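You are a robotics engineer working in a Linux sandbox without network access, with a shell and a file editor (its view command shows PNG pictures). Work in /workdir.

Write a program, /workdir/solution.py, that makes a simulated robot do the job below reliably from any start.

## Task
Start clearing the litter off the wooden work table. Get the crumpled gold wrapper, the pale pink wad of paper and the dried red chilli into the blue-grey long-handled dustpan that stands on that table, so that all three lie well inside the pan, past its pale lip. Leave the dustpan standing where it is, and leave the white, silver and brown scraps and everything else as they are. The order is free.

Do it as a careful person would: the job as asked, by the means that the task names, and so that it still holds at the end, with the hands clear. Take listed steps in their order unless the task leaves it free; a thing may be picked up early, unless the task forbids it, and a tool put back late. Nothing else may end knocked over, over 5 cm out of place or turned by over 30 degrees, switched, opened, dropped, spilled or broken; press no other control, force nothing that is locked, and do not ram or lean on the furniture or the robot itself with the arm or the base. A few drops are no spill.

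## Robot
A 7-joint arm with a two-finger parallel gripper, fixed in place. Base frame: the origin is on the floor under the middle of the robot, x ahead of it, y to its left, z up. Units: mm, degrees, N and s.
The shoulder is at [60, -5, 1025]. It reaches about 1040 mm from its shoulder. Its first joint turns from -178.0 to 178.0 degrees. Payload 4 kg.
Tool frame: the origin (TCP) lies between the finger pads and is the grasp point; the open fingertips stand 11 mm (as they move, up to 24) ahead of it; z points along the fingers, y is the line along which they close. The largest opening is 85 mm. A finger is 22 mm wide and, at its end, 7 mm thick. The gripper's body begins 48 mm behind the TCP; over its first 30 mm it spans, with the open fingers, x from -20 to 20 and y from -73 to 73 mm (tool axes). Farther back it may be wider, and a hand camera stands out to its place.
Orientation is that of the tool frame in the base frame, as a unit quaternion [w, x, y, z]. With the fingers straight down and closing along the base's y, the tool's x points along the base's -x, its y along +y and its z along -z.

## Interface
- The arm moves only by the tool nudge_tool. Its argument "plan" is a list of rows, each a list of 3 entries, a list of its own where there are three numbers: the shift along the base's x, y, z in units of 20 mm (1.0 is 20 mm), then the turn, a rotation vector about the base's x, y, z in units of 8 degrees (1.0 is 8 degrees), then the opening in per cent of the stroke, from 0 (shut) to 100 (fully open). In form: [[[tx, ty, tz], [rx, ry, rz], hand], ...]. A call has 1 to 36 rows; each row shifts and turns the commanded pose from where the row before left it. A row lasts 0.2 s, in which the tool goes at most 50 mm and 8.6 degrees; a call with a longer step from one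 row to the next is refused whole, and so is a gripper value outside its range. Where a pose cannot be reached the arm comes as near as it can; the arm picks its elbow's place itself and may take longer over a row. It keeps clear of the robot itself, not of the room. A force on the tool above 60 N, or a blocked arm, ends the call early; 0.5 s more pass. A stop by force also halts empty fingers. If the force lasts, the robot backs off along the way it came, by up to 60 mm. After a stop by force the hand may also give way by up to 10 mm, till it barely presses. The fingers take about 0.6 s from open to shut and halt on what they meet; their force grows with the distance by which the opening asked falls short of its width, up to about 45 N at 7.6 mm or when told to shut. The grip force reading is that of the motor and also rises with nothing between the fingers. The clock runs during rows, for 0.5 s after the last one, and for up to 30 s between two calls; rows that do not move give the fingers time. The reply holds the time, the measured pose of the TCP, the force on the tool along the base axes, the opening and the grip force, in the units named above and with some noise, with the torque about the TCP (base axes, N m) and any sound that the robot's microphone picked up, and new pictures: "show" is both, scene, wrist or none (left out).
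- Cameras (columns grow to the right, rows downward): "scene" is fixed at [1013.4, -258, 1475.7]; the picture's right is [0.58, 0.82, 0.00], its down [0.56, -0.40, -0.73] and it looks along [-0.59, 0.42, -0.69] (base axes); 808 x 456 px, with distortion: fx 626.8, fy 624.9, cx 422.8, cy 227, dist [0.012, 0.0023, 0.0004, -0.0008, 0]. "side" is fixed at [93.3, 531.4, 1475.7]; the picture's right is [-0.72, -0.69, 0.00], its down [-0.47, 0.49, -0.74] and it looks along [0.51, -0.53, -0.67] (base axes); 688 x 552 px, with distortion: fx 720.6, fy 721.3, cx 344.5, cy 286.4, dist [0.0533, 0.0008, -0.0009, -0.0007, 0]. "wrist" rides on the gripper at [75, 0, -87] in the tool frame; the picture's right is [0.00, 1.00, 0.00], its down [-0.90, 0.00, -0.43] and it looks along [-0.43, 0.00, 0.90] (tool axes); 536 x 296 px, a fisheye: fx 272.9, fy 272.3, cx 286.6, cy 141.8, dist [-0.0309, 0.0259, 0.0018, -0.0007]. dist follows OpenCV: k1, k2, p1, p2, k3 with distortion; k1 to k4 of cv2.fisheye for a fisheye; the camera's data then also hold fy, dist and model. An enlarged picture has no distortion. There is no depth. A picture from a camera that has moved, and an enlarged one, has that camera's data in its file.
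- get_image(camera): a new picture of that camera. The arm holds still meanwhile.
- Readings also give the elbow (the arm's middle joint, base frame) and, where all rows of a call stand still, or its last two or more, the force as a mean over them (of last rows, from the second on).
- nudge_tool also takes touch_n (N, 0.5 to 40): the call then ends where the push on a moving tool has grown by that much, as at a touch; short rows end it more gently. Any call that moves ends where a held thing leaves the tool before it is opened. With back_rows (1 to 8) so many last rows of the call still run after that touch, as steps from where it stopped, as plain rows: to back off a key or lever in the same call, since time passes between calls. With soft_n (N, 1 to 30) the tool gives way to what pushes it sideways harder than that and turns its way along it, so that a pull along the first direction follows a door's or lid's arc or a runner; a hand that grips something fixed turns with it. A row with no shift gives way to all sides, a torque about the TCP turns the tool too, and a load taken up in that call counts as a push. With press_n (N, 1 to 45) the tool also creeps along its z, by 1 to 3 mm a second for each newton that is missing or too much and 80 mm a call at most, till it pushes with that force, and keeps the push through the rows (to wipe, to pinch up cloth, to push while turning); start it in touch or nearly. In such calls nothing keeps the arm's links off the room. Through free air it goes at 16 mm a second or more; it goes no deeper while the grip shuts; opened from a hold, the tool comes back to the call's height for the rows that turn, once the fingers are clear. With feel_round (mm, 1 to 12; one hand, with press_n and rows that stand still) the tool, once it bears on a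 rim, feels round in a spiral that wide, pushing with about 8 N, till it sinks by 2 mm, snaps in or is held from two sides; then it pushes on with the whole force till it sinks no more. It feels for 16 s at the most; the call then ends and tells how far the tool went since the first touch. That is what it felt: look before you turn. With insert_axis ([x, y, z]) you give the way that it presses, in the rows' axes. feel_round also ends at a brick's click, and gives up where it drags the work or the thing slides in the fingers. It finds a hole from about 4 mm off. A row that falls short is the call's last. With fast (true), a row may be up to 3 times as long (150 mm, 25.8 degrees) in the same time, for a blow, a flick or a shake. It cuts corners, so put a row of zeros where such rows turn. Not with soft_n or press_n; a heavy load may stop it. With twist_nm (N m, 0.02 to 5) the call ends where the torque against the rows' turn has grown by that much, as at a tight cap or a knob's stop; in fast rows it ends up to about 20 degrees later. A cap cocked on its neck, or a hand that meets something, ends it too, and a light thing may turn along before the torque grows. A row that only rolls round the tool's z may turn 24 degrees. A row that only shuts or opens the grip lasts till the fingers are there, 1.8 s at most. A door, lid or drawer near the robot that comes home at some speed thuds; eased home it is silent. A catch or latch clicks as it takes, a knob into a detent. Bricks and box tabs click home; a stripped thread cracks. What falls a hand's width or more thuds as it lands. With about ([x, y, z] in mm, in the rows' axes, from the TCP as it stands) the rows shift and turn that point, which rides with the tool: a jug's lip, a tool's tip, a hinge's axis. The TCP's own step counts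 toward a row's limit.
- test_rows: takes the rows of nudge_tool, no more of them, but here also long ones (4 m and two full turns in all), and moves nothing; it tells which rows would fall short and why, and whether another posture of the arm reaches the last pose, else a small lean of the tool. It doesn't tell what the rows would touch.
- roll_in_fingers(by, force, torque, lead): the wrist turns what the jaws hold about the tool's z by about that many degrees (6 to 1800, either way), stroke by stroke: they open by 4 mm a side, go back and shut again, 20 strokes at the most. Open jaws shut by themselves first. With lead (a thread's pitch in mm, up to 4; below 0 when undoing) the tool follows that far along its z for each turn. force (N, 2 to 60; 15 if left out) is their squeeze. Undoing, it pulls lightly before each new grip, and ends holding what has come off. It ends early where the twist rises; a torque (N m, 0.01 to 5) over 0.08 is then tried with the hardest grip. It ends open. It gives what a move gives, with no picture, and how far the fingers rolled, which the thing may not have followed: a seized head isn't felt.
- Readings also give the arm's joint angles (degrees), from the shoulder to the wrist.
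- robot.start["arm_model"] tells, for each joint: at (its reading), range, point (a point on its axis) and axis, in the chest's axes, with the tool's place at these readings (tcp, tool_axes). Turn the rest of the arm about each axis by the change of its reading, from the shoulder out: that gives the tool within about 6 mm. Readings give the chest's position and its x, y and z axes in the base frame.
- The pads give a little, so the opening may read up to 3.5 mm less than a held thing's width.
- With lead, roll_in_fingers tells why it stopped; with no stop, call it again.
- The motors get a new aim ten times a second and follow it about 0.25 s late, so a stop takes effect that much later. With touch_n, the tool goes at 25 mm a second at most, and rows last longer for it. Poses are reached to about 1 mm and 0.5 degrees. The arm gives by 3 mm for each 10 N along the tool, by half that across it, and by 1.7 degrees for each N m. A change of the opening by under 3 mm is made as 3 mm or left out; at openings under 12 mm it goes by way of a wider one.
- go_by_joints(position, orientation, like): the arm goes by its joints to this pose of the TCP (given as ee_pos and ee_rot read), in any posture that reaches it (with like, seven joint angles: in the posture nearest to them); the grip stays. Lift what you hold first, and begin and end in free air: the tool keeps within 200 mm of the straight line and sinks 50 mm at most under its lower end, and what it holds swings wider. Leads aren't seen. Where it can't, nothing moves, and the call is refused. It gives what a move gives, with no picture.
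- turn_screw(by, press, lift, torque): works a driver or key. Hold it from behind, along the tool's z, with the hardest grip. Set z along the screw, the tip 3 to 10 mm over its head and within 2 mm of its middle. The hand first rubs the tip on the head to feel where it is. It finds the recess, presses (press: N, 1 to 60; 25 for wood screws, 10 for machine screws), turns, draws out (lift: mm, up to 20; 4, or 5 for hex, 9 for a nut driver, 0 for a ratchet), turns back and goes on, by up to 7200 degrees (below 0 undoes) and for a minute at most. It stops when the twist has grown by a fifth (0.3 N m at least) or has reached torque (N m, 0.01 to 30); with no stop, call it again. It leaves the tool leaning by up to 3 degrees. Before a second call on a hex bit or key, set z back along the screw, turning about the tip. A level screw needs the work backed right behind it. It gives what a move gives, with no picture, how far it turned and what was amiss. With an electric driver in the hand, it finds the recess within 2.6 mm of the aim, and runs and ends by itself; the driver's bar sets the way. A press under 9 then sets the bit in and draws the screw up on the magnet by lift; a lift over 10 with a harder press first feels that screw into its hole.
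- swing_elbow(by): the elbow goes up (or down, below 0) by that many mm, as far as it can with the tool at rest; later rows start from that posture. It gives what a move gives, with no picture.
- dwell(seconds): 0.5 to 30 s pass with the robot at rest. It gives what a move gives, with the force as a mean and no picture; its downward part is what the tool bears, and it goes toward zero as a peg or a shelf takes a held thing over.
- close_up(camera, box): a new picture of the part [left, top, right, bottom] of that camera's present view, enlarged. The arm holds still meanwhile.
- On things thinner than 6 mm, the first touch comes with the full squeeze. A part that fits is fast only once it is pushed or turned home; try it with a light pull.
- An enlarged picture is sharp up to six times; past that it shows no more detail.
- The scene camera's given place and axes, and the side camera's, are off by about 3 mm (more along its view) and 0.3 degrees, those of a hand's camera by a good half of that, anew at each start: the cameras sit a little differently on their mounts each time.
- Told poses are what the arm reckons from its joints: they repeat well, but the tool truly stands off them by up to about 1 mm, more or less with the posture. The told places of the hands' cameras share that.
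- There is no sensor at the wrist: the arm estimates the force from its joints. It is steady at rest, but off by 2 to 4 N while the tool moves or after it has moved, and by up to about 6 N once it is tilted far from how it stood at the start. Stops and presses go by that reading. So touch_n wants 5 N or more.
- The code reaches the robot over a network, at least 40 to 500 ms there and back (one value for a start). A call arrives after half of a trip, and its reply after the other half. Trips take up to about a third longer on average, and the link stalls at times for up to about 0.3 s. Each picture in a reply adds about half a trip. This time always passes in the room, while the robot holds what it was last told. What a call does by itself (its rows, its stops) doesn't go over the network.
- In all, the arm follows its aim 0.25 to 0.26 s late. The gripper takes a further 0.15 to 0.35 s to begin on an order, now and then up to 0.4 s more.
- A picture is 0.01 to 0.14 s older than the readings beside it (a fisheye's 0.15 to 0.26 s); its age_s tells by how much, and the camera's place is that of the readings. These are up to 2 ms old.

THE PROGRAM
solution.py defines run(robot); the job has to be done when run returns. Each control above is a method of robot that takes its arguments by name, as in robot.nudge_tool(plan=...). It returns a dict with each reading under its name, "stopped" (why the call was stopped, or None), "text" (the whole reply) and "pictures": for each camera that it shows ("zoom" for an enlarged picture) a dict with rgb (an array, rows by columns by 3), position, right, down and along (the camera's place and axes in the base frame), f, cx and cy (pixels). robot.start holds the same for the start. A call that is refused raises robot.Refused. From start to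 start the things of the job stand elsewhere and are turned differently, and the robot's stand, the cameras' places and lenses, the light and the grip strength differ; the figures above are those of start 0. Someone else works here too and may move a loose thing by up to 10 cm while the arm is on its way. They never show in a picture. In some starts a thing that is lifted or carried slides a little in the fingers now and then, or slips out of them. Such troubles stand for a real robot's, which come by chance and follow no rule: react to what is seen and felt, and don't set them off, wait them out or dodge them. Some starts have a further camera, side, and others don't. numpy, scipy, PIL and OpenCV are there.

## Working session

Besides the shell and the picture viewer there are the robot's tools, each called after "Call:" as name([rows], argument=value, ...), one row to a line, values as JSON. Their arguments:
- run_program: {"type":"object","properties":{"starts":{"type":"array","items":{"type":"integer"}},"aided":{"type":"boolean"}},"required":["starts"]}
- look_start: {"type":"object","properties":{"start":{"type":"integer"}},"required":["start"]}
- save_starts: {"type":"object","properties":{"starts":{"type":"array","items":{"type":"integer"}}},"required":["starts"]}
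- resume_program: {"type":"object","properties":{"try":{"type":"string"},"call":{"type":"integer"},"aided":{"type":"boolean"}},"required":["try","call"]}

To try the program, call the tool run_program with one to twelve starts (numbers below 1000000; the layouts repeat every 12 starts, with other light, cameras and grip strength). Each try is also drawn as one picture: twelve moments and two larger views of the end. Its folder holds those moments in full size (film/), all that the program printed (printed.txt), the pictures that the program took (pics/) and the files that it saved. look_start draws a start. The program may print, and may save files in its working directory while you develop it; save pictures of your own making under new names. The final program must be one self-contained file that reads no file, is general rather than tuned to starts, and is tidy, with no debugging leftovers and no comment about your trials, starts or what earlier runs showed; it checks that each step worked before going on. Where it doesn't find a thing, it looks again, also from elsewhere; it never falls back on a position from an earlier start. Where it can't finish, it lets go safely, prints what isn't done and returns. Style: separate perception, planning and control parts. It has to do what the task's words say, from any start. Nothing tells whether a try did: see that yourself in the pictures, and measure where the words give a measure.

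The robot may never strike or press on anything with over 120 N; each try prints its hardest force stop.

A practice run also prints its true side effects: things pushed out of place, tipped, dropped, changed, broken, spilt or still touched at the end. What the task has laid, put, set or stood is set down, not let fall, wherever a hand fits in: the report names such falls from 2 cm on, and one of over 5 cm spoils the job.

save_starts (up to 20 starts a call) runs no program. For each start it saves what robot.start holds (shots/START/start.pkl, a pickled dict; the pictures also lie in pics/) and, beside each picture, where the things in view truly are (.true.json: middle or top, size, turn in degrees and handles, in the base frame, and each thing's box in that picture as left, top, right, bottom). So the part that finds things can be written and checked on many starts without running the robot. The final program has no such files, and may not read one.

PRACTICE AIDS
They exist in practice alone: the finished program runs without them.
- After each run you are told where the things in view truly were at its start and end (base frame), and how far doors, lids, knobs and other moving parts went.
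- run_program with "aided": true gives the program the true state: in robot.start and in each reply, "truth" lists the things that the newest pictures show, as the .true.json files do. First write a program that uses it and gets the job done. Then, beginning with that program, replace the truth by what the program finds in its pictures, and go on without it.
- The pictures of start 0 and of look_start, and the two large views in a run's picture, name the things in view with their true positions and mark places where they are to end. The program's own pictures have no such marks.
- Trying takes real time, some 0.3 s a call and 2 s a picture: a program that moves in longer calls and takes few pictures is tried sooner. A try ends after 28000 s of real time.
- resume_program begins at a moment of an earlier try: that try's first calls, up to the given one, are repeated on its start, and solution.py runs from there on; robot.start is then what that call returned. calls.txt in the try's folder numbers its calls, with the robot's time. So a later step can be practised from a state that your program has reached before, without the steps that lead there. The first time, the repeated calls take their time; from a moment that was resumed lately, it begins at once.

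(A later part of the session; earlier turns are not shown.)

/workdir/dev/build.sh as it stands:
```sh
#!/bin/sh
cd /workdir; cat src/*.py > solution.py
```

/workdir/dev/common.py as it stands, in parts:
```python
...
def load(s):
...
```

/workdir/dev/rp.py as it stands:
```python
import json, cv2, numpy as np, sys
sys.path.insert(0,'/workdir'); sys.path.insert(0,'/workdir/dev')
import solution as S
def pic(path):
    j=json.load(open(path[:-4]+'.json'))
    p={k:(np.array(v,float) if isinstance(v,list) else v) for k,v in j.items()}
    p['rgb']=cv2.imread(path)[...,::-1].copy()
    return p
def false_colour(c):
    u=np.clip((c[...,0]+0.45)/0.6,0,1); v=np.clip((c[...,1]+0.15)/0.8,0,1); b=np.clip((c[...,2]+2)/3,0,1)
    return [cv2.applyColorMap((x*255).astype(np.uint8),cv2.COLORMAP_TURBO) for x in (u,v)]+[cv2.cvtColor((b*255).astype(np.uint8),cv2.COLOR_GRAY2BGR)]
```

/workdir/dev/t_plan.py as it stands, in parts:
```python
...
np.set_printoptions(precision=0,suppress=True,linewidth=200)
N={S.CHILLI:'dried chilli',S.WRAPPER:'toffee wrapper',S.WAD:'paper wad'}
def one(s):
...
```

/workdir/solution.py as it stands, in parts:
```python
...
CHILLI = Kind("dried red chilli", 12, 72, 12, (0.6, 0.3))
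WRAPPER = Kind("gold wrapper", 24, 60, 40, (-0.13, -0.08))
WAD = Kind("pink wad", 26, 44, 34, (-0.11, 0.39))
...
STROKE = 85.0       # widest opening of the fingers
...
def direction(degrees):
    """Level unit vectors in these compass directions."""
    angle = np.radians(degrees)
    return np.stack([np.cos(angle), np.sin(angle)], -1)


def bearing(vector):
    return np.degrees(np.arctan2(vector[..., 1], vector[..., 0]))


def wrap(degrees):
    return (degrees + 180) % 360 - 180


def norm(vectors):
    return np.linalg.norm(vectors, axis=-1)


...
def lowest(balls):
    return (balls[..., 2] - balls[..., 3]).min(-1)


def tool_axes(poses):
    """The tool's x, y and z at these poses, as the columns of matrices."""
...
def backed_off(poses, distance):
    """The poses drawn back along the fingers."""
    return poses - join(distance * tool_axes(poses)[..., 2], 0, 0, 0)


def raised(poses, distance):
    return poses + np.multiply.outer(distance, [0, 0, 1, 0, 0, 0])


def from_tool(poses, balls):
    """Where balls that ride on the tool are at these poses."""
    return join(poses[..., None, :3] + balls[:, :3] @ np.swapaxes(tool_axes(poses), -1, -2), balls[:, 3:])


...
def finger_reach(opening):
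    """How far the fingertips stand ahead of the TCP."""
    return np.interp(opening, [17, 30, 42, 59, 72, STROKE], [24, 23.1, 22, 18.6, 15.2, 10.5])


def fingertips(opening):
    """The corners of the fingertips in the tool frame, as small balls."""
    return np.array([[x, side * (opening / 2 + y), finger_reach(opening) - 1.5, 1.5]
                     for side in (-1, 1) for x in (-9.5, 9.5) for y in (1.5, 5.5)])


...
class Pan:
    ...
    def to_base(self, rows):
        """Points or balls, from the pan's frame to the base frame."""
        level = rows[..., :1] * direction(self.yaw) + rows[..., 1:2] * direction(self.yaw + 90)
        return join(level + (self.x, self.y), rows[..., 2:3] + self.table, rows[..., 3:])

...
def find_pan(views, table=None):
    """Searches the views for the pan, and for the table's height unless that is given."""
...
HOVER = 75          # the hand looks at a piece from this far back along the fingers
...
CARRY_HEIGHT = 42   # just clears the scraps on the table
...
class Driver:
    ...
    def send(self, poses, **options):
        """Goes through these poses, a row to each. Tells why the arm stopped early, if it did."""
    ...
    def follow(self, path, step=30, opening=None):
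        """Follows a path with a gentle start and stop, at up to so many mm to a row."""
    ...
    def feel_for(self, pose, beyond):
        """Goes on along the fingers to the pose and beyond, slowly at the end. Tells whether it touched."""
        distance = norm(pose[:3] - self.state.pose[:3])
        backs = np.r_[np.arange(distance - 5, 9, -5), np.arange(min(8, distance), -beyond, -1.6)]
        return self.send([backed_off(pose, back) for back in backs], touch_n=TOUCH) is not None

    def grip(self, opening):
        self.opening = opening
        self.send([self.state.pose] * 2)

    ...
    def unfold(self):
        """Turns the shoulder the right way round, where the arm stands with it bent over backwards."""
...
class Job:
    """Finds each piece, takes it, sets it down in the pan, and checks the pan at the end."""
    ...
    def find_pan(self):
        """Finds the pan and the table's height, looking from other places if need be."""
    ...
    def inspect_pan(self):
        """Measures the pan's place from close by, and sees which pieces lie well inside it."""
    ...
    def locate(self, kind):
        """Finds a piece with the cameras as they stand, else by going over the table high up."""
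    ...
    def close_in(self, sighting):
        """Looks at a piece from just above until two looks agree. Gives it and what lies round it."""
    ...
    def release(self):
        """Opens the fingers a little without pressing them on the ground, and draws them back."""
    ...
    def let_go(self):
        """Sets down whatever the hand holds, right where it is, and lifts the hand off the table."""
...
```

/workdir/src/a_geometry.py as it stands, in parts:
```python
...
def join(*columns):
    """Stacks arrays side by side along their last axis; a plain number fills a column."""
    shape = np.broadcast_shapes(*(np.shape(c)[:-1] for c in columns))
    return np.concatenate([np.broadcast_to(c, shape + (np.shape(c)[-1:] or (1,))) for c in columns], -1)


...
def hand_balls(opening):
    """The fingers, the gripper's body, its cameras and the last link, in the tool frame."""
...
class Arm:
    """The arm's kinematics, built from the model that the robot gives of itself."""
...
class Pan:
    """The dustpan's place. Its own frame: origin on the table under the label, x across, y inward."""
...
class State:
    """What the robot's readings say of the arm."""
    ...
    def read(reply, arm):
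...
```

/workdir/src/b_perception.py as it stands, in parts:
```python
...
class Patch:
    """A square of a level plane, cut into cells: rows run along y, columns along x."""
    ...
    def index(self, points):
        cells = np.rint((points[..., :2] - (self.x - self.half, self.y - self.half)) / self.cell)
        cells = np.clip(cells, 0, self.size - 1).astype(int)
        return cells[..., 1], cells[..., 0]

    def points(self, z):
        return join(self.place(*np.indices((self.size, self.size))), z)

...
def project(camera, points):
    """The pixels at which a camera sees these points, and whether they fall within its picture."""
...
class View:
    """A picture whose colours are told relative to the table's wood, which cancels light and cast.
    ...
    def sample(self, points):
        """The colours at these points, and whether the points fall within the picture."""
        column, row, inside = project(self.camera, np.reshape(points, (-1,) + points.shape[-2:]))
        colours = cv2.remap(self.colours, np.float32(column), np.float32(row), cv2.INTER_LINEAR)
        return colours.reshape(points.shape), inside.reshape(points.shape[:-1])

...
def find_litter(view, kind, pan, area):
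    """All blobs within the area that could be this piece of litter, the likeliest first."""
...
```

View /tmp/a.png

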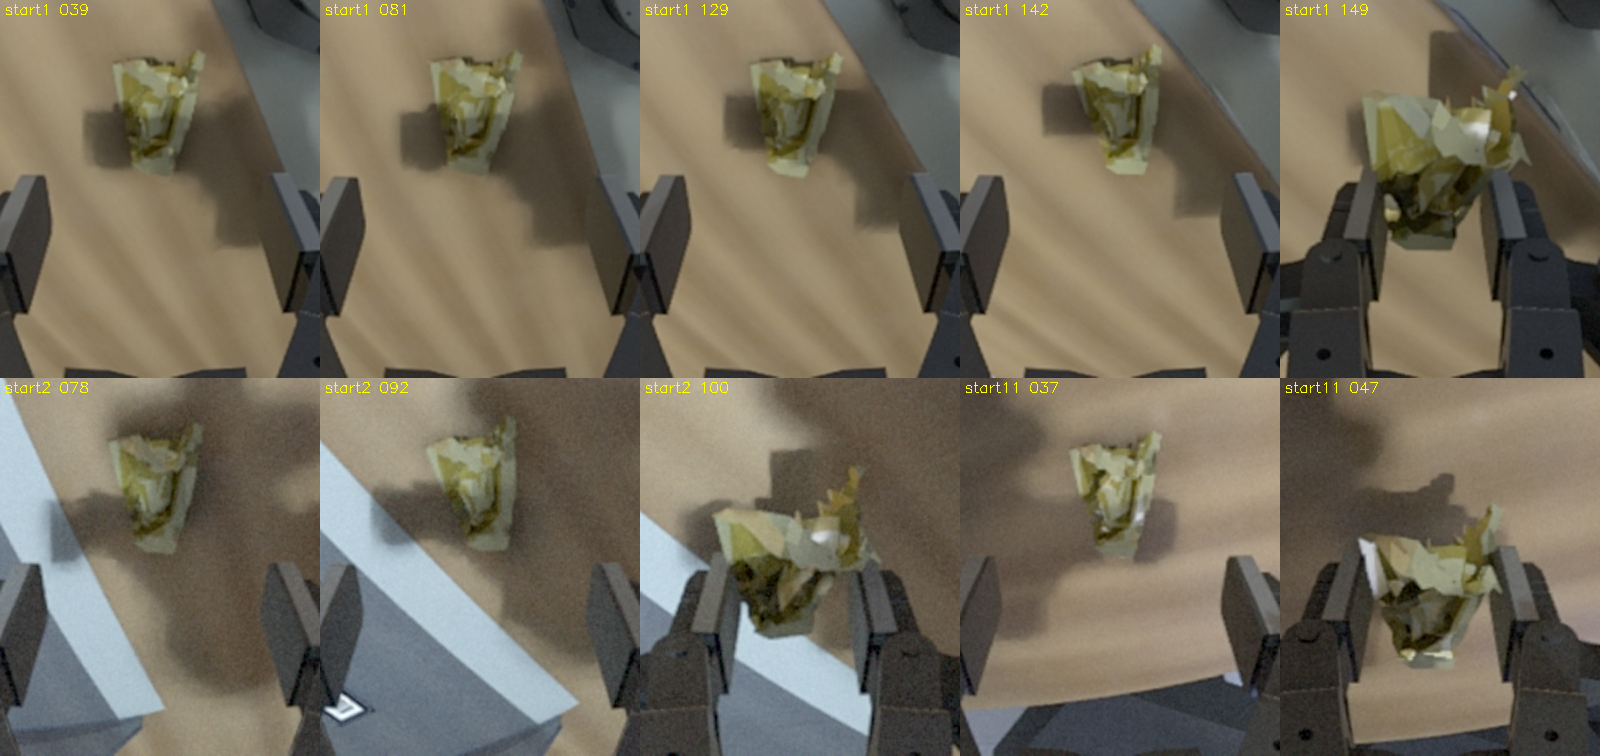

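```bash
cd /workdir; cat > dev/exp1.py <<'EOF'


def run(robot):
    np.set_printoptions(precision=1, suppress=True, linewidth=200)
    job = Job(robot); d = job.driver
    job.find_pan(); d.unfold(); job.inspect_pan()
    last = {}
    orig = robot.nudge_tool
    class R:
        def __getattr__(self, n): return getattr(robot, n)
        def nudge_tool(self, **k):
            r = orig(**k); last['r'] = r; return r
    d.robot = R()
    def truth(name, near):
        r = robot.get_image(camera="wrist")
        ts = [t for t in r.get("truth", []) if t["name"] == name and "centre" in t]
        return min(ts, key=lambda t: norm(np.array(t["centre"]) - near)) if ts else None
    kind, trials = EXP(job)
    name = {WRAPPER: "toffee wrapper", WAD: "paper wad", CHILLI: "dried chilli"}[kind]
    s = job.locate(kind); home = HOME(job, s)
    for n, (off, turn, tip, short) in enumerate(trials):
        try:
            try:
                s, nb = job.close_in(s)
            except Setback:
                s, nb = job.close_in(job.locate(kind))
            a = (s.cells - s.centre[:2]) @ direction(s.axis)
            wide = s.axis + (180 if np.mean(a ** 3) > 0 else 0)
            facing = bearing(s.centre - job.arm.shoulder)
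            h = wide + turn
            h = min((facing + wrap(h + k - facing) for k in (0, 180)), key=lambda x: abs(x - facing))
            c = s.centre[:2] + off * direction(wide)
            al, ac = ((s.cells - c) @ direction([h, h + 90]).T).T
            lo, hi = np.percentile(ac[abs(al) < 12], [0.5, 99.5]); width = hi - lo
            c = c + direction(h + 90) * (lo + hi) / 2
            pose = np.r_[c, job.pan.table + 22, h, 0, 0]
            opening = min(width + 26, STROKE)
            d.follow([backed_off(pose, HOVER)], opening=opening)
            d.feel_for(pose, 22)
            felt = lowest(from_tool(d.state.pose, fingertips(d.state.opening)))
            want = felt + finger_reach(width - 5) + tip
            d.follow([np.r_[d.state.pose[:2], want, d.state.pose[3:]]])
            z0 = d.state.pose[2]; f0 = np.array(last['r']['contact_force'])
            if short is None:
                d.grip(0)
            else:
                ask = width - short
                for _ in range(6):
                    d.grip(max(ask, 0))
                    if d.state.opening > ask + 0.9: break
                    ask -= 3.2
            w1, z1, f1, gf = d.state.opening, d.state.pose[2], np.array(last['r']['contact_force']) - f0, last['r']['gripper_force']
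            msg = f"EXP {n} off{off} turn{turn} tip{tip} short{short} cam{abs(wrap(h-wide)):.0f}| felt{felt-780:.1f} w{width:.0f} ask{d.opening:.1f} got{w1} gf{gf} dz0 {z0-want:.1f} dz{z1-z0:.1f} f{f1} "
            try:
                d.follow([raised(d.state.pose, CARRY_HEIGHT)], step=12); msg += f"lift{d.state.opening} "
                top = np.r_[home[:2], d.state.pose[2:]]
                d.follow([top + (60, 30, 0, 40, 0, 0), top + (0, 60, 0, -20, 0, 0), top], step=20)
                d.send([d.state.pose] * 15)
                t = truth(name, d.state.pose[:3])
                rel = (np.array(t['centre']) - d.state.pose[:3]) @ tool_axes(d.state.pose) if t else None
                msg += f"carry{d.state.opening} rel{rel} tilt{t and t['tilt']}"
                d.feel_for(np.r_[top[:2], z0, top[3:]], 6)
                job.release()
                s = replace(s, centre=np.r_[home[:2], s.centre[2]], cells=s.cells - s.centre[:2] + home[:2])
            except Setback as e:
                msg += f"LOST {str(e)[26:70]}"
                job.let_go()
            print(msg)
        except Setback as e:
            print("EXP", n, "setback", e); job.let_go()
EOF
cat > /tmp/cfg.py <<'EOF'


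def HOME(job, s):
    return job.pan.to_base(np.array([-60., -250, 0]))


def EXP(job):
    return WRAPPER, [(14, 0, 0.5, None), (14, 0, 0.5, 2), (14, 0, 2.5, None), (14, 0, 2.5, 2), (20, 0, 0.5, None), (20, 0, 0.5, 2),
                     (8, 0, 0.5, None), (8, 0, 0.5, 2), (0, 90, 0.5, None), (0, 90, 0.5, 2), (0, 0, 0.5, 2), (0, 0, 2.5, 2), (0, 0, 0.5, None), (0, 0, -1, None)]
EOF
cat > dev/mkexp.sh <<'EOF'
#!/bin/sh
cd /workdir; cat src/*.py /tmp/cfg.py $1 | sed 's/^\( *\)print("DBG.*/\1pass/' > solution.py; python3 -c "import solution"
EOF
sh dev/mkexp.sh dev/exp1.py
```

```text
(no output)
```

Call:
run_program(starts=[11], aided=true)

```text
start 11: the program ran to its end; ended at 493 s after 204 calls; force stops 1, the hardest at 60 N; side effects: none; picture: runs/009_start11/film.png
truly, at the start (base frame, mm): paper wad middle [819.0, 109.0, 793.0], turned 126.0 degrees; blue dustpan top [636.0, 325.0, 783.0], turned -45.0 degrees; toffee wrapper middle [319.0, 291.0, 791.0], turned 19.0 degrees; dried chilli middle [316.0, 159.0, 786.0], turned 92.0 degrees; paper wad middle [368.0, 495.0, 796.0], turned 10.0 degrees; grey bin lid button middle [538.0, 616.0, 1079.0], slid to -0.0 (shut 0.0, open 4.0); foil shred middle [495.0, 453.0, 783.0], turned -68.0 degrees
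truly, at the end (base frame, mm): paper wad middle [819.0, 109.0, 793.0], turned 126.0 degrees; blue dustpan top [636.0, 325.0, 783.0], turned -45.0 degrees; toffee wrapper middle [413.0, 185.0, 791.0], turned 55.0 degrees; dried chilli middle [316.0, 159.0, 786.0], turned 92.0 degrees; left work table drawer middle [505.0, 211.0, 662.0], slid to 0.0 (shut 0.0, open 330.0); paper wad middle [368.0, 495.0, 796.0], turned 10.0 degrees; blue dustpan middle [669.0, 358.0, 1223.0], turned -45.0 degrees; seed husk middle [799.0, 191.0, 783.0], turned 73.0 degrees; paper scrap middle [788.0, 53.0, 781.0], its own corners [[814.0, 44.0, 780.0], [802.0, 66.0, 783.0], [768.0, 80.0, 786.0], [776.0, 26.0, 780.0]], 100% lying open; bristles middle [729.0, 507.0, 810.0], turned to -0.9 degrees (shut -50.0, open 50.0)
truly, parts that move: grey bin lid button slides from 0 (shut) to 4 (open) mm: -0 at the start, -0 to -0 on the way, -0 at the end; left work table drawer slides from 0 (shut) to 330 (open) mm: 0 at the start, 0 to 0 on the way, 0 at the end; bristles turns from -50 (shut) to 50 (open) degrees: -0.9 at the start, -0.9 to 0 on the way, -0.9 at the end; bristles turns from -50 (shut) to 50 (open) degrees: 0 at the start, 0 to 0 on the way, 0 at the end; bristles turns from -50 (shut) to 50 (open) degrees: -0.9 at the start, -0.9 to -0.9 on the way, -0.9 at the end; bristles turns from -50 (shut) to 50 (open) degrees: -0.9 at the start, -0.9 to -0.9 on the way, -0.9 at the end; bristles turns from -50 (shut) to 50 (open) degrees: 0 at the start, 0 to 0 on the way, 0 at the end
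EXP 0 off14 turn0 tip0.5 shortNone cam0| felt0.5 w37 ask0.0 got40.8 gf33.8 dz0 0.5 dz1.2 f[-1.7 -0.3  3.7] LOST stopped in row 4: the held thing left the to
EXP 1 off14 turn0 tip0.5 short2 cam0| felt0.8 w37 ask35.3 got42.4 gf26.9 dz0 -0.3 dz0.1 f[-1.1 -0.4 -0.3] lift42.0 carry40.4 rel[-20.2  -1.1  15.6] tilt16
EXP 2 off14 turn0 tip2.5 shortNone cam0| felt0.5 w37 ask0.0 got39.1 gf33.1 dz0 0.2 dz1.2 f[ 1.6 -0.4  4.7] LOST stopped in row 3: the force on the tool pass
EXP 3 off14 turn0 tip2.5 short2 cam0| felt0.5 w35 ask33.5 got39.1 gf19.4 dz0 -0.2 dz2.1 f[ 1.6 -0.4  4.6] LOST stopped in row 5: the held thing left the to
EXP 4 off20 turn0 tip0.5 shortNone cam0| felt0.5 w37 ask0.0 got42.0 gf33.7 dz0 0.6 dz-0.3 f[0.5 0.1 0.7] lift40.4 carry40.0 rel[-25.3   1.4  16.8] tilt18
EXP 5 off20 turn0 tip0.5 short2 cam0| felt0.7 w37 ask35.1 got42.0 gf32.7 dz0 -0.8 dz-0.1 f[0. 0. 0.] lift42.0 carry42.0 rel[-23.6  -2.6   8.6] tilt3
EXP 6 off8 turn0 tip0.5 shortNone cam0| felt0.7 w36 ask0.0 got42.4 gf34.0 dz0 -0.3 dz-0.3 f[-0.5 -1.4  0.4] lift42.4 carry42.4 rel[-12.4  -3.   10. ] tilt1
EXP 7 off8 turn0 tip0.5 short2 cam0| felt0.6 w36 ask33.6 got40.0 gf25.7 dz0 -0.6 dz2.9 f[ 2.1 -1.1  6. ] LOST stopped in row 5: the held thing left the to
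EXP 8 off0 turn90 tip0.5 shortNone cam90| felt0.5 w53 ask0.0 got60.4 gf33.5 dz0 -1.9 dz0.0 f[-0.4  1.5 -1.2] lift60.4 carry60.4 rel[-4.3 -2.1  7.6] tilt9
EXP 9 off0 turn90 tip0.5 short2 cam90| felt0.7 w54 ask51.9 got60.4 gf33.2 dz0 -0.3 dz0.0 f[0. 0. 0.] lift60.4 carry60.4 rel[-4.5 -2.1  9.4] tilt9
EXP 10 off0 turn0 tip0.5 short2 cam0| felt0.7 w35 ask32.6 got39.6 gf30.0 dz0 -0.2 dz0.2 f[-0.5  0.1  0.3] lift39.6 carry39.6 rel[-3.4 -4.  12.9] tilt6
EXP 11 off0 turn0 tip2.5 short2 cam0| felt0.6 w34 ask32.2 got37.6 gf19.4 dz0 0.0 dz0.7 f[-1.9 -0.8  2.7] LOST stopped in row 4: the held thing left the to
EXP 12 off0 turn0 tip0.5 shortNone cam0| felt0.7 w34 ask0.0 got40.0 gf33.6 dz0 -0.2 dz-0.1 f[ 0.   0.1 -0.2] lift40.0 LOST stopped in row 13: the held thing left the t
EXP 13 off0 turn0 tip-1 shortNone cam0| felt1.2 w33 ask0.0 got39.6 gf32.6 dz0 -0.4 dz1.1 f[ 0.1 -2.   3.1] lift39.6 carry39.6 rel[-4.4 -3.9 11.7] tilt9
```

```bash
cd /workdir; python3 - <<'EOF'
s=open('dev/exp1.py').read()
s=s.replace("for n, (off, turn, tip, short) in enumerate(trials):","for n, (off, turn, tip, short, side) in enumerate(trials):")
s=s.replace("c = s.centre[:2] + off * direction(wide)","c = s.centre[:2] + off * direction(wide) + side * direction(wide + 90)")
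s=s.replace("opening = min(width + 26, STROKE)","opening = min(width + 30, STROKE)")
s=s.replace("want = felt + finger_reach(width - 5) + tip","want = felt + finger_reach(width + EXTRA) + tip")
s=s.replace('short{short} cam','short{short} side{side} cam').replace("cam{abs(wrap(h-wide)):.0f}","cam{wrap(h-wide):.0f}")
open('dev/exp1.py','w').write(s)
EOF
cat > /tmp/cfg.py <<'EOF'

EXTRA = 4


def HOME(job, s):
    return job.pan.to_base(np.array([-60., -250, 0]))


def EXP(job):
    return WRAPPER, [(0, 90, 1, None, 0), (0, 90, 3, None, 0), (0, 90, 6, None, 0), (0, 75, 1, None, 0), (0, 105, 1, None, 0), (0, 60, 1, None, 0), (0, 120, 1, None, 0),
                     (0, 90, 1, None, 6), (0, 90, 1, None, -6), (0, 90, 1, None, 11), (0, 90, 1, None, -11), (0, 75, 3, None, 0), (0, 105, 3, None, 0), (0, 90, 1, -3, 0), (0, 90, 3, -3, 0), (0, 90, 1, None, 0)]
EOF
sh dev/mkexp.sh dev/exp1.py
```

```text
(no output)
```

Call:
run_program(starts=[23], aided=true)

```text
start 23: the program ran to its end; ended at 643 s after 252 calls; force stops 0; side effects: none; picture: runs/010_start23/film.png
truly, at the start (base frame, mm): paper wad middle [819.0, 109.0, 793.0], turned 126.0 degrees; blue dustpan top [636.0, 325.0, 783.0], turned -45.0 degrees; toffee wrapper middle [319.0, 291.0, 791.0], turned 19.0 degrees; dried chilli middle [316.0, 159.0, 786.0], turned 93.0 degrees; paper wad middle [368.0, 495.0, 796.0], turned 10.0 degrees; grey bin lid button middle [538.0, 616.0, 1079.0], slid to -0.0 (shut 0.0, open 4.0); foil shred middle [495.0, 453.0, 783.0], turned -68.0 degrees; blue dustpan middle [669.0, 358.0, 1223.0], turned -45.0 degrees
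truly, at the end (base frame, mm): paper wad middle [819.0, 109.0, 793.0], turned 126.0 degrees; blue dustpan top [636.0, 325.0, 783.0], turned -45.0 degrees; toffee wrapper middle [422.0, 192.0, 791.0], turned -53.0 degrees; dried chilli middle [316.0, 159.0, 786.0], turned 93.0 degrees; paper wad middle [368.0, 495.0, 796.0], turned 10.0 degrees; blue dustpan middle [669.0, 358.0, 1223.0], turned -45.0 degrees; seed husk middle [799.0, 191.0, 783.0], turned 73.0 degrees; paper scrap middle [788.0, 53.0, 781.0], its own corners [[814.0, 44.0, 780.0], [802.0, 66.0, 783.0], [768.0, 80.0, 786.0], [776.0, 26.0, 780.0]], 100% lying open; bristles middle [729.0, 507.0, 810.0], turned to -0.9 degrees (shut -50.0, open 50.0); bristles middle [729.0, 508.0, 790.0], turned to 0.0 degrees (shut -50.0, open 50.0)
truly, parts that move: grey bin lid button slides from 0 (shut) to 4 (open) mm: -0 at the start, -0 to -0 on the way, -0 at the end; grey bin lid turns from 0 (shut) to 92 (open) degrees: 0.8 at the start, 0.8 to 0.8 on the way, 0.8 at the end; bristles turns from -50 (shut) to 50 (open) degrees: -0.9 at the start, -0.9 to -0.9 on the way, -0.9 at the end; bristles turns from -50 (shut) to 50 (open) degrees: 0 at the start, 0 to 0 on the way, 0 at the end; bristles turns from -50 (shut) to 50 (open) degrees: -0.9 at the start, -0.9 to -0.9 on the way, -0.9 at the end
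P 0 off0 turn90 tip1 shortNone side0 cam90| felt0.3 w53 ask0.0 got60.5 gf33.3 dz0 -0.2 dz0.0 f[ 0.1 -0.3  0.1] lift60.5 carry60.5 rel[4.2 2.2 7.5] tilt10
EXP 1 off0 turn90 tip3 shortNone side0 cam-90| felt0.6 w52 ask0.0 got60.5 gf32.7 dz0 -0.2 dz0.1 f[ 0.2 -0.4  0. ] lift60.5 carry60.5 rel[-2.8 -1.7  9.6] tilt11
EXP 2 setback the arm didn't get there: stopped in row 3: the held thing left the tool; the commanded pose is now the measured one
EXP 3 off0 turn75 tip1 shortNone side0 cam75| felt0.2 w58 ask0.0 got57.1 gf32.4 dz0 0.0 dz3.1 f[-0.6  0.1  8.1] lift52.1 carry52.1 rel[3.8 2.7 9.9] tilt23
EXP 4 off0 turn105 tip1 shortNone side0 cam-75| felt0.4 w56 ask0.0 got60.8 gf32.5 dz0 -0.9 dz1.1 f[-0.2  0.   2.8] lift60.8 carry60.8 rel[-1.1 -3.9  7.5] tilt10
EXP 5 off0 turn60 tip1 shortNone side0 cam60| felt0.3 w57 ask0.0 got63.6 gf32.0 dz0 0.2 dz-0.1 f[-0.2  0.2  0.1] lift63.6 carry63.6 rel[ 3.6 -4.2  4.2] tilt3
EXP 6 off0 turn120 tip1 shortNone side0 cam-60| felt0.4 w54 ask0.0 got0.0 gf26.0 dz0 -0.2 dz3.8 f[-0.7  0.6  8.3] lift0.0 carry0.0 rel[-50.4  -5.4  50.4] tilt5
EXP 7 off0 turn90 tip1 shortNone side6 cam90| felt0.3 w54 ask0.0 got59.1 gf33.0 dz0 -0.3 dz0.3 f[-0.1  0.2  0.1] lift59.1 carry59.1 rel[-1.2  3.   7.7] tilt11
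EXP 8 off0 turn90 tip1 shortNone side-6 cam90| felt0.2 w58 ask0.0 got61.6 gf32.2 dz0 -0.6 dz0.4 f[ 0.1 -0.1  0.1] lift61.6 carry61.6 rel[11.   1.5  5.3] tilt13
EXP 9 off0 turn90 tip1 shortNone side11 cam90| felt0.6 w55 ask0.0 got57.1 gf32.2 dz0 -0.3 dz0.0 f[0.2 0.  0.5] lift57.1 carry57.1 rel[-8.7  3.3  5.2] tilt12
EXP 10 off0 turn90 tip1 shortNone side-11 cam90| felt0.2 w59 ask0.0 got60.8 gf32.5 dz0 -0.3 dz1.7 f[ 0.9 -0.5  3. ] lift59.9 carry59.9 rel[16.4  2.2  9.3] tilt3
EXP 11 off0 turn75 tip3 shortNone side0 cam75| felt0.2 w60 ask0.0 got58.5 gf32.5 dz0 -0.0 dz2.1 f[ 0.1 -1.   5.6] lift53.2 carry53.2 rel[ 7.1  2.7 12.6] tilt20
EXP 12 off0 turn105 tip3 shortNone side0 cam105| felt0.2 w55 ask0.0 got59.6 gf32.3 dz0 -0.2 dz0.2 f[-0.1 -0.1  0.1] lift59.6 carry59.6 rel[4.6 4.2 9.6] tilt11
EXP 13 off0 turn90 tip1 short-3 side0 cam90| felt0.5 w54 ask57.5 got60.5 gf18.1 dz0 -0.5 dz0.0 f[ 0.1 -0.2  0.2] lift60.5 carry60.5 rel[4.2 2.8 6.7] tilt10
EXP 14 off0 turn90 tip3 short-3 side0 cam90| felt0.5 w54 ask57.3 got59.9 gf17.2 dz0 -0.3 dz0.2 f[ 0.  -0.1  0.2] lift59.9 carry59.9 rel[3.9 2.4 9.2] tilt10
EXP 15 off0 turn90 tip1 shortNone side0 cam90| felt0.1 w57 ask0.0 got60.8 gf32.8 dz0 0.1 dz0.2 f[0.  0.  0.1] lift60.8 carry60.8 rel[4.5 1.6 7.1] tilt11
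```

```bash
cd /workdir; python3 - <<'EOF'
s=open('dev/exp1.py').read()
s=s.replace("            a = (s.cells - s.centre[:2]) @ direction(s.axis)\n            wide = s.axis + (180 if np.mean(a ** 3) > 0 else 0)\n","            t0 = truth(name, s.centre); wide = t0['yaw']\n")
s=s.replace("| felt{felt-780:.1f}"," tilt0 {t0['tilt']} pca{wrap(2*(s.axis-wide))/2:.0f} err{(s.centre[:2]-t0['centre'][:2]).round()}| ")
open('dev/exp2.py','w').write(s)
EOF
cat > /tmp/cfg.py <<'EOF'

EXTRA = -10


def HOME(job, s):
    return job.pan.to_base(np.array([130., -260, 0]))


def EXP(job):
    k = int(job.pan.y > 360) + 2 * int(job.pan.x > 655)
    print("variant", k)
    turns = [90, 0, 45, 135, 90, 0, 70, 110, 20, 160]
    short = [None, 0][k % 2]
    return WAD, [(0, t, 1, short, 0) for t in (turns if k < 2 else turns[::-1])]
EOF
sh dev/mkexp.sh dev/exp2.py
```

```text
(no output)
```

Call:
run_program(starts=[12,25], aided=true)

```text
start 12: the program ran to its end; ended at 416 s after 183 calls; force stops 0; side effects: none; picture: runs/011_start12/film.png
truly, at the start (base frame, mm): paper wad middle [665.0, 6.0, 793.0], turned -177.0 degrees; blue dustpan top [636.0, 325.0, 783.0], turned -45.0 degrees; toffee wrapper middle [515.0, 108.0, 791.0], turned -127.0 degrees; dried chilli middle [448.0, 119.0, 786.0], turned -138.0 degrees
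truly, at the end (base frame, mm): paper wad middle [535.0, 40.0, 793.0], turned 179.0 degrees; blue dustpan top [636.0, 325.0, 783.0], turned -45.0 degrees; toffee wrapper middle [513.0, 112.0, 791.0], turned -128.0 degrees; dried chilli middle [448.0, 119.0, 786.0], turned -138.0 degrees; paper scrap middle [788.0, 53.0, 781.0], its own corners [[814.0, 44.0, 780.0], [802.0, 66.0, 783.0], [768.0, 80.0, 786.0], [776.0, 26.0, 780.0]], 100% lying open; seed husk middle [799.0, 191.0, 783.0], turned 73.0 degrees; blue dustpan middle [669.0, 358.0, 1223.0], turned -45.0 degrees; foil shred middle [495.0, 453.0, 783.0], turned -68.0 degrees; milk biscuit wrapper middle [990.0, 71.0, 797.0], turned -131.0 degrees
truly, parts that move: grey bin lid button slides from 0 (shut) to 4 (open) mm: -0 at the start, -0 to -0 on the way, -0 at the end
variant 0
EXP 0 off0 turn90 tip1 shortNone side0 cam90 tilt0 0 pca-9 err[ 0. -2.]|  w41 ask0.0 got28.5 gf26.6 dz0 0.0 dz-0.5 f[ 0.8 -0.2  1.3] lift28.5 carry22.8 rel[-5.6  0.8  9.5] tilt38
EXP 1 off0 turn0 tip1 shortNone side0 cam-180 tilt0 26 pca1 err[-1. -9.]|  w22 ask0.0 got20.8 gf27.8 dz0 -0.2 dz-0.2 f[-0.2  0.1  0.2] lift20.8 carry20.5 rel[-9.  -1.4  1.7] tilt22
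EXP 2 off0 turn45 tip1 shortNone side0 cam-135 tilt0 0 pca-8 err[ 2. -4.]|  w39 ask0.0 got21.2 gf25.9 dz0 0.1 dz-0.4 f[0.5 0.1 1.5] lift21.2 carry21.2 rel[-2.7  3.3  7.3] tilt34
EXP 3 off0 turn135 tip1 shortNone side0 cam135 tilt0 0 pca-0 err[-1. -3.]|  w33 ask0.0 got26.8 gf27.9 dz0 -0.1 dz1.1 f[0.2 1.1 2.6] lift26.5 carry24.5 rel[ 0.1 -1.8 11.3] tilt17
EXP 4 off0 turn90 tip1 shortNone side0 cam90 tilt0 0 pca-8 err[2. 1.]|  w41 ask0.0 got27.5 gf22.2 dz0 0.0 dz0.3 f[0.7 1.5 3.5] lift26.5 carry26.5 rel[ 5.  -1.1 12.3] tilt1
EXP 5 off0 turn0 tip1 shortNone side0 cam-180 tilt0 0 pca-8 err[ 2. -2.]|  w25 ask0.0 got21.5 gf27.6 dz0 -0.2 dz0.8 f[0.  0.6 2.2] lift21.5 carry21.5 rel[-1.7  0.1 12.3] tilt2
EXP 6 off0 turn70 tip1 shortNone side0 cam-110 tilt0 0 pca-10 err[ 3. -3.]|  w41 ask0.0 got31.2 gf24.1 dz0 -0.6 dz0.9 f[-0.3 -0.3  3.4] lift31.2 carry14.8 rel[-15.5  -3.5   5. ] tilt75
EXP 7 off0 turn110 tip1 shortNone side0 cam110 tilt0 0 pca-12 err[ 2. -2.]|  w37 ask0.0 got25.2 gf22.8 dz0 -0.2 dz0.6 f[-0.6 -0.6  3.3] lift25.2 carry25.2 rel[-3.2 -1.4  9.4] tilt19
EXP 8 off0 turn20 tip1 shortNone side0 cam-160 tilt0 0 pca-10 err[ 1. -2.]|  w29 ask0.0 got22.0 gf27.7 dz0 -0.1 dz0.5 f[ 0.1 -0.2  1.8] lift22.0 carry21.2 rel[-3.6  0.7 12.3] tilt1
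EXP 9 off0 turn160 tip1 shortNone side0 cam160 tilt0 0 pca-11 err[-3. -4.]|  w23 ask0.0 got21.2 gf27.5 dz0 -0.0 dz-0.1 f[-0.2 -0.3  0.1] lift21.2 carry21.2 rel[-6.4 -0.7  2.5] tilt28

start 25: the program ran to its end; ended at 398 s after 199 calls; force stops 0; side effects: none; picture: runs/011_start25/film.png
truly, at the start (base frame, mm): paper wad middle [622.0, 112.0, 793.0], turned 113.0 degrees; blue dustpan top [636.0, 396.0, 783.0], turned -45.0 degrees; toffee wrapper middle [361.0, 181.0, 791.0], turned -87.0 degrees; dried chilli middle [426.0, 314.0, 786.0], turned 48.0 degrees
truly, at the end (base frame, mm): paper wad middle [587.0, 82.0, 793.0], turned 171.0 degrees; blue dustpan top [636.0, 396.0, 783.0], turned -45.0 degrees; toffee wrapper middle [361.0, 181.0, 791.0], turned -87.0 degrees; dried chilli middle [426.0, 314.0, 786.0], turned 48.0 degrees; paper scrap middle [788.0, 123.0, 781.0], its own corners [[814.0, 115.0, 780.0], [802.0, 136.0, 783.0], [768.0, 151.0, 786.0], [776.0, 97.0, 780.0]], 100% lying open; seed husk middle [799.0, 262.0, 783.0], turned 73.0 degrees; left work table drawer middle [505.0, 282.0, 662.0], slid to 0.0 (shut 0.0, open 330.0); blue dustpan middle [669.0, 429.0, 1223.0], turned -45.0 degrees; milk biscuit wrapper middle [990.0, 141.0, 797.0], turned -131.0 degrees; paper wad middle [933.0, 339.0, 797.0], turned 135.0 degrees
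truly, parts that move: grey bin lid button slides from 0 (shut) to 4 (open) mm: -0 at the start, -0 to -0 on the way, -0 at the end; grey bin lid turns from 0 (shut) to 92 (open) degrees: 0.8 at the start, 0.8 to 0.8 on the way, 0.8 at the end; left work table drawer slides from 0 (shut) to 330 (open) mm: 0 at the start, 0 to 0 on the way, 0 at the end; right work table drawer slides from 0 (shut) to 330 (open) mm: 0 at the start, 0 to 0 on the way, 0 at the end
variant 1
EXP 0 off0 turn90 tip1 short0 side0 cam-90 tilt0 0 pca-38 err[-3.  3.]|  w31 ask31.4 got34.4 gf12.3 dz0 -0.1 dz2.0 f[-0.6 -0.4  3. ] lift34.4 carry34.4 rel[ 1.7  1.  14.2] tilt0
EXP 1 off0 turn0 tip1 short0 side0 cam-180 tilt0 0 pca-28 err[-3.  5.]|  w30 ask30.2 got31.2 gf2.5 dz0 -1.0 dz-0.7 f[0.  0.5 0.3] lift31.2 carry31.2 rel[ 6.9 -0.3 10.9] tilt0
EXP 2 off0 turn45 tip1 short0 side0 cam-135 tilt0 0 pca31 err[-1.  2.]|  w33 ask17.0 got16.8 gf0.1 dz0 0.2 dz0.2 f[ 0.5  0.1 -0.3] lift16.8 carry16.8 rel[143.5  -8.1  53.9] tilt0
EXP 3 off0 turn135 tip1 short0 side0 cam135 tilt0 0 pca-10 err[-5. -1.]|  w34 ask31.0 got39.2 gf12.7 dz0 -0.2 dz0.3 f[-0.9  0.9  1.3] lift33.2 carry33.2 rel[ 3.  -2.7 12.3] tilt0
EXP 4 off0 turn90 tip1 short0 side0 cam90 tilt0 0 pca-9 err[-7. -2.]|  w31 ask30.9 got34.0 gf12.5 dz0 -0.3 dz1.7 f[-0.1  0.3  2.7] lift34.0 carry34.0 rel[ 0.5 -0.  13.1] tilt0
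EXP 5 off0 turn0 tip1 short0 side0 cam-180 tilt0 0 pca-5 err[-5. -0.]|  w25 ask22.2 got24.4 gf13.7 dz0 0.5 dz-0.6 f[-0.2  1.3  0.8] lift25.2 carry25.2 rel[ 7.1  1.1 12.5] tilt0
EXP 6 off0 turn70 tip1 short0 side0 cam-110 tilt0 0 pca-7 err[-5. -1.]|  w43 ask39.9 got41.6 gf2.8 dz0 0.1 dz-0.6 f[1.1 0.4 0.1] lift41.6 carry41.6 rel[ 0.4  0.4 10.7] tilt0LOST stopped in row 3: the held thing left the to
EXP 7 off0 turn110 tip1 short0 side0 cam110 tilt0 0 pca-19 err[-7. -1.]|  w41 ask31.2 got33.5 gf6.7 dz0 -0.1 dz0.5 f[-0.4  0.2  0.8] lift32.8 carry32.8 rel[ 1.  -0.7  8. ] tilt20
EXP 8 off0 turn20 tip1 short0 side0 cam-160 tilt0 0 pca-14 err[-3.  0.]|  w30 ask30.0 got31.2 gf2.1 dz0 0.2 dz-0.7 f[ 0.3 -0.5  0.8] lift31.2 carry31.2 rel[ 3.5  3.8 11.2] tilt4
EXP 9 off0 turn160 tip1 short0 side0 cam160 tilt0 0 pca-15 err[-6. -1.]|  w27 ask27.2 got29.1 gf2.5 dz0 -0.0 dz0.2 f[-0.3  1.   1.5] LOST stopped in row 4: the held thing left the to
```

```bash
cd /workdir; ls runs/011_start25/pics | sed -n 10,20p | tr '\n' ' '; cat >> dev/rp.py <<'EOF'
import pickle, glob
_d=pickle.load(open('/workdir/shots/0/start.pkl','rb')); _arm=S.Arm(_d); _st=S.State.read(_d,_arm); _w=_d['pictures']['wrist']; _ax=S.tool_axes(_st.pose)
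_C=np.stack([_w[n]@_ax for n in('right','down','along')],1); _P=(_w['position']-_st.pose[:3])@_ax
def wrist_view(path,opening=70):
    p=pic(path); R=np.stack([p[n] for n in('right','down','along')],1)@_C.T; tcp=p['position']-R@_P
    b=np.r_[S.hand_balls(opening),S.hand_balls(85)]
    v=S.View(p,S.join(tcp+b[:,:3]@R.T,b[:,3:])); v.tcp=tcp; v.R=R
    return v
def tile(ims,cols,out='/tmp/a.png'):
    while len(ims)%cols: ims.append(ims[0]*0)
    cv2.imwrite(out,np.vstack([np.hstack(ims[i:i+cols]) for i in range(0,len(ims),cols)]))
EOF
cat > dev/t8.py <<'EOF'
from rp import *
import importlib
kind={'wad':S.WAD,'wrap':S.WRAPPER,'chilli':S.CHILLI}[sys.argv[1]]; step=int(sys.argv[2])
ims=[]; pan=S.Pan(5000,5000,780,0)
for r in sys.argv[3:]:
    n=0
    for f in sorted(glob.glob(f'/workdir/runs/{r}/pics/*_wrist.png')):
        v=wrist_view(f,50)
        if not 868<v.tcp[2]<895: continue
        c=v.tcp+v.R[:,2]*85
        F=S.find_litter(v,kind,pan,S.Patch(*c[:2],70,1.2))
        if not F or S.norm(F[0].centre[:2]-c[:2])>30: continue
        n+=1
        if (n-1)%step: continue
        area=S.Patch(*c[:2],50,0.55); pts=area.points(780+kind.height/2); cc,rr,_=S.project(v.camera,pts)
        rgb=cv2.remap(v.camera['rgb'],np.float32(cc),np.float32(rr),cv2.INTER_CUBIC)[...,::-1]
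        rgb=np.clip((rgb/255.)**0.55*255,0,255).astype(np.uint8).copy()
        m=np.zeros(rgb.shape[:2],np.uint8); m[area.index(F[0].cells)]=1; m=cv2.morphologyEx(m,cv2.MORPH_CLOSE,np.ones((3,3)))
        cv2.drawContours(rgb,cv2.findContours(m,cv2.RETR_EXTERNAL,cv2.CHAIN_APPROX_NONE)[0],-1,(0,255,0),1)
        cv2.putText(rgb,f'{r[9:]} {f[-13:-10]} q{F[0].quality:.2f}',(2,12),0,0.4,(0,255,255),1); ims.append(rgb)
tile(ims[:40],8)
EOF
sh dev/build.sh; python3 dev/t8.py wad 1 011_start25 008_start1 008_start2 008_start7 008_start11 | tail -3
```

```text
004_scene.png 007_wrist.json 007_wrist.png 008_scene.json 008_scene.png 009_scene.json 009_scene.png 010_wrist.json 010_wrist.png 011_side.json 011_side.png 
```

View /tmp/a.png

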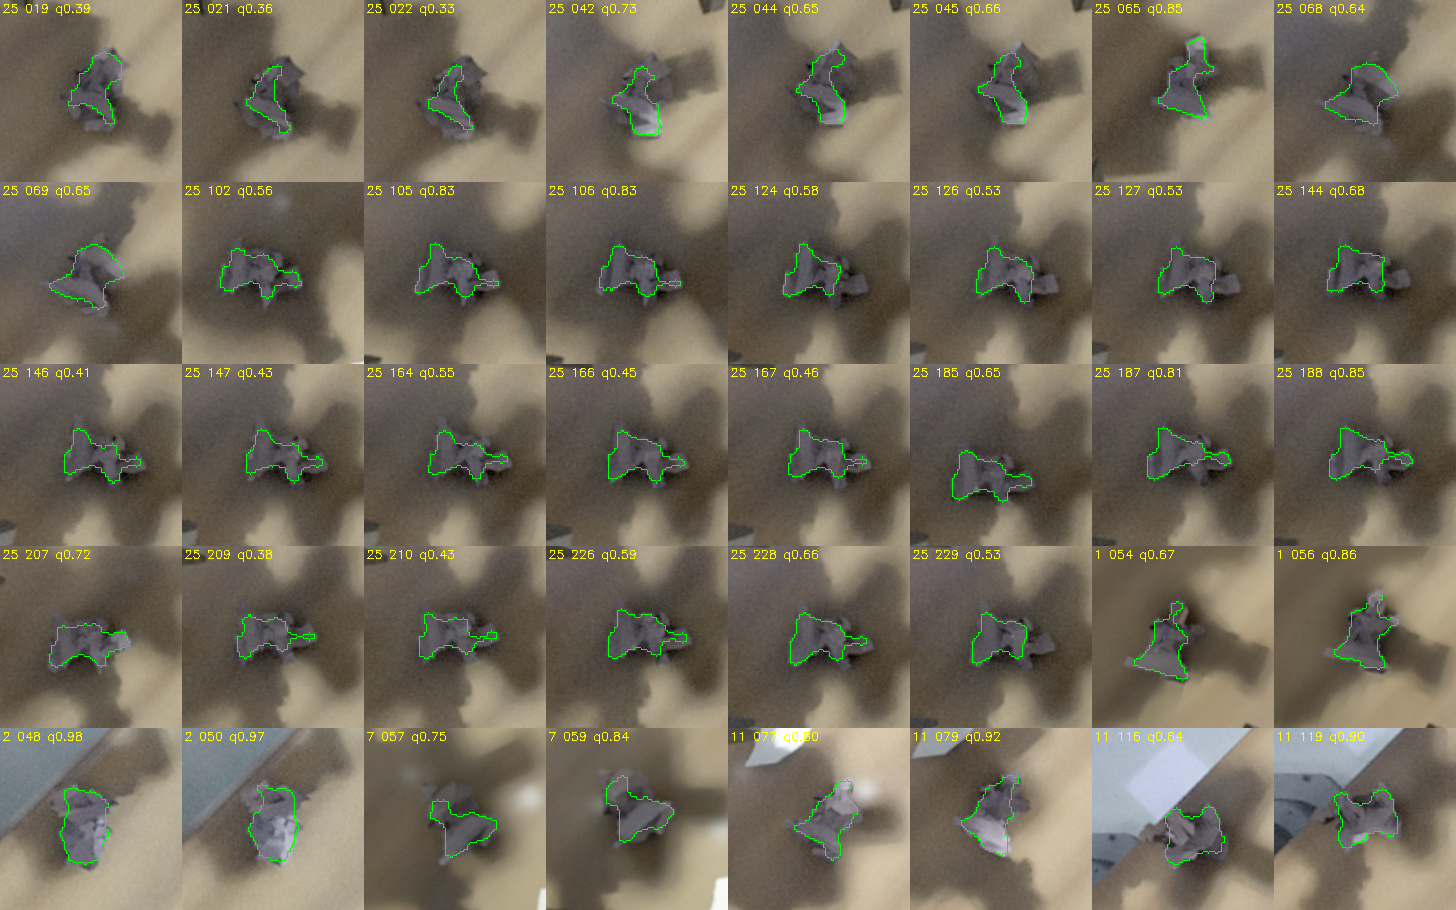

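```bash
cd /workdir; cat > dev/t9.py <<'EOF'
from rp import *
ims=[]
for r,n in (('011_start25','021'),('011_start25','146'),('011_start25','209'),('008_start7','057'),('008_start1','054'),('008_start11','116'),('008_start2','048'),('007_start0','061'),('011_start12',None),('008_start11','077')):
    if n is None: n=[f[-13:-10] for f in sorted(glob.glob(f'/workdir/runs/{r}/pics/*_wrist.png')) if 868<wrist_view(f).tcp[2]<895][3]
    v=wrist_view(f'/workdir/runs/{r}/pics/{n}_wrist.png',50); c=v.tcp+v.R[:,2]*85
    area=S.Patch(*c[:2],55,0.6); pts=area.points(793); col,_=v.sample(pts); cc,rr,_=S.project(v.camera,pts)
    rgb=cv2.remap(v.camera['rgb'],np.float32(cc),np.float32(rr),cv2.INTER_CUBIC)[...,::-1]
    g=np.clip((rgb/255.)**0.55*255,0,255).astype(np.uint8).copy()
    F=S.find_litter(v,S.WAD,S.Pan(5000,5000,780,0),S.Patch(*c[:2],70,1.2))[0]
    d=S.norm(pts[...,:2]-F.centre[:2])
    print(r,n,'in',np.median(col[d<9],0).round(2),'ring',np.median(col[(d>32)&(d<42)],0).round(2),np.median(rgb[d<9],0))
    ims+=[g,*false_colour(col)]
tile(ims,8)
EOF
python3 dev/t9.py
```

```text
011_start25 021 in [-0.07  0.39 -1.12] ring [ 0.01  0.01 -0.71] [32. 28. 30.]
011_start25 146 in [-0.07  0.4  -1.16] ring [ 0.    0.05 -1.03] [34. 30. 33.]
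011_start25 209 in [-0.08  0.39 -1.04] ring [ 0.02  0.03 -1.03] [38. 34. 36.]
008_start7 057 in [-0.1   0.43 -1.03] ring [-0.01  0.06 -0.88] [37. 33. 35.]
008_start1 054 in [-0.09  0.4  -1.  ] ring [ 0.02  0.   -0.83] [38. 35. 39.]
008_start11 116 in [-0.08  0.41 -1.11] ring [-0.02  0.1  -0.42] [42. 37. 41.]
008_start2 048 in [-0.1   0.41 -0.83] ring [-0.01  0.01 -0.38] [59. 50. 53.]
007_start0 061 in [-0.12  0.48 -1.24] ring [-0.01  0.06 -0.9 ] [29. 26. 28.]
011_start12 030 in [-0.07  0.39 -0.95] ring [ 0.02  0.05 -0.87] [36. 32. 35.]
008_start11 077 in [-0.09  0.38 -1.04] ring [-0.    0.05 -0.72] [49. 44. 48.]
```

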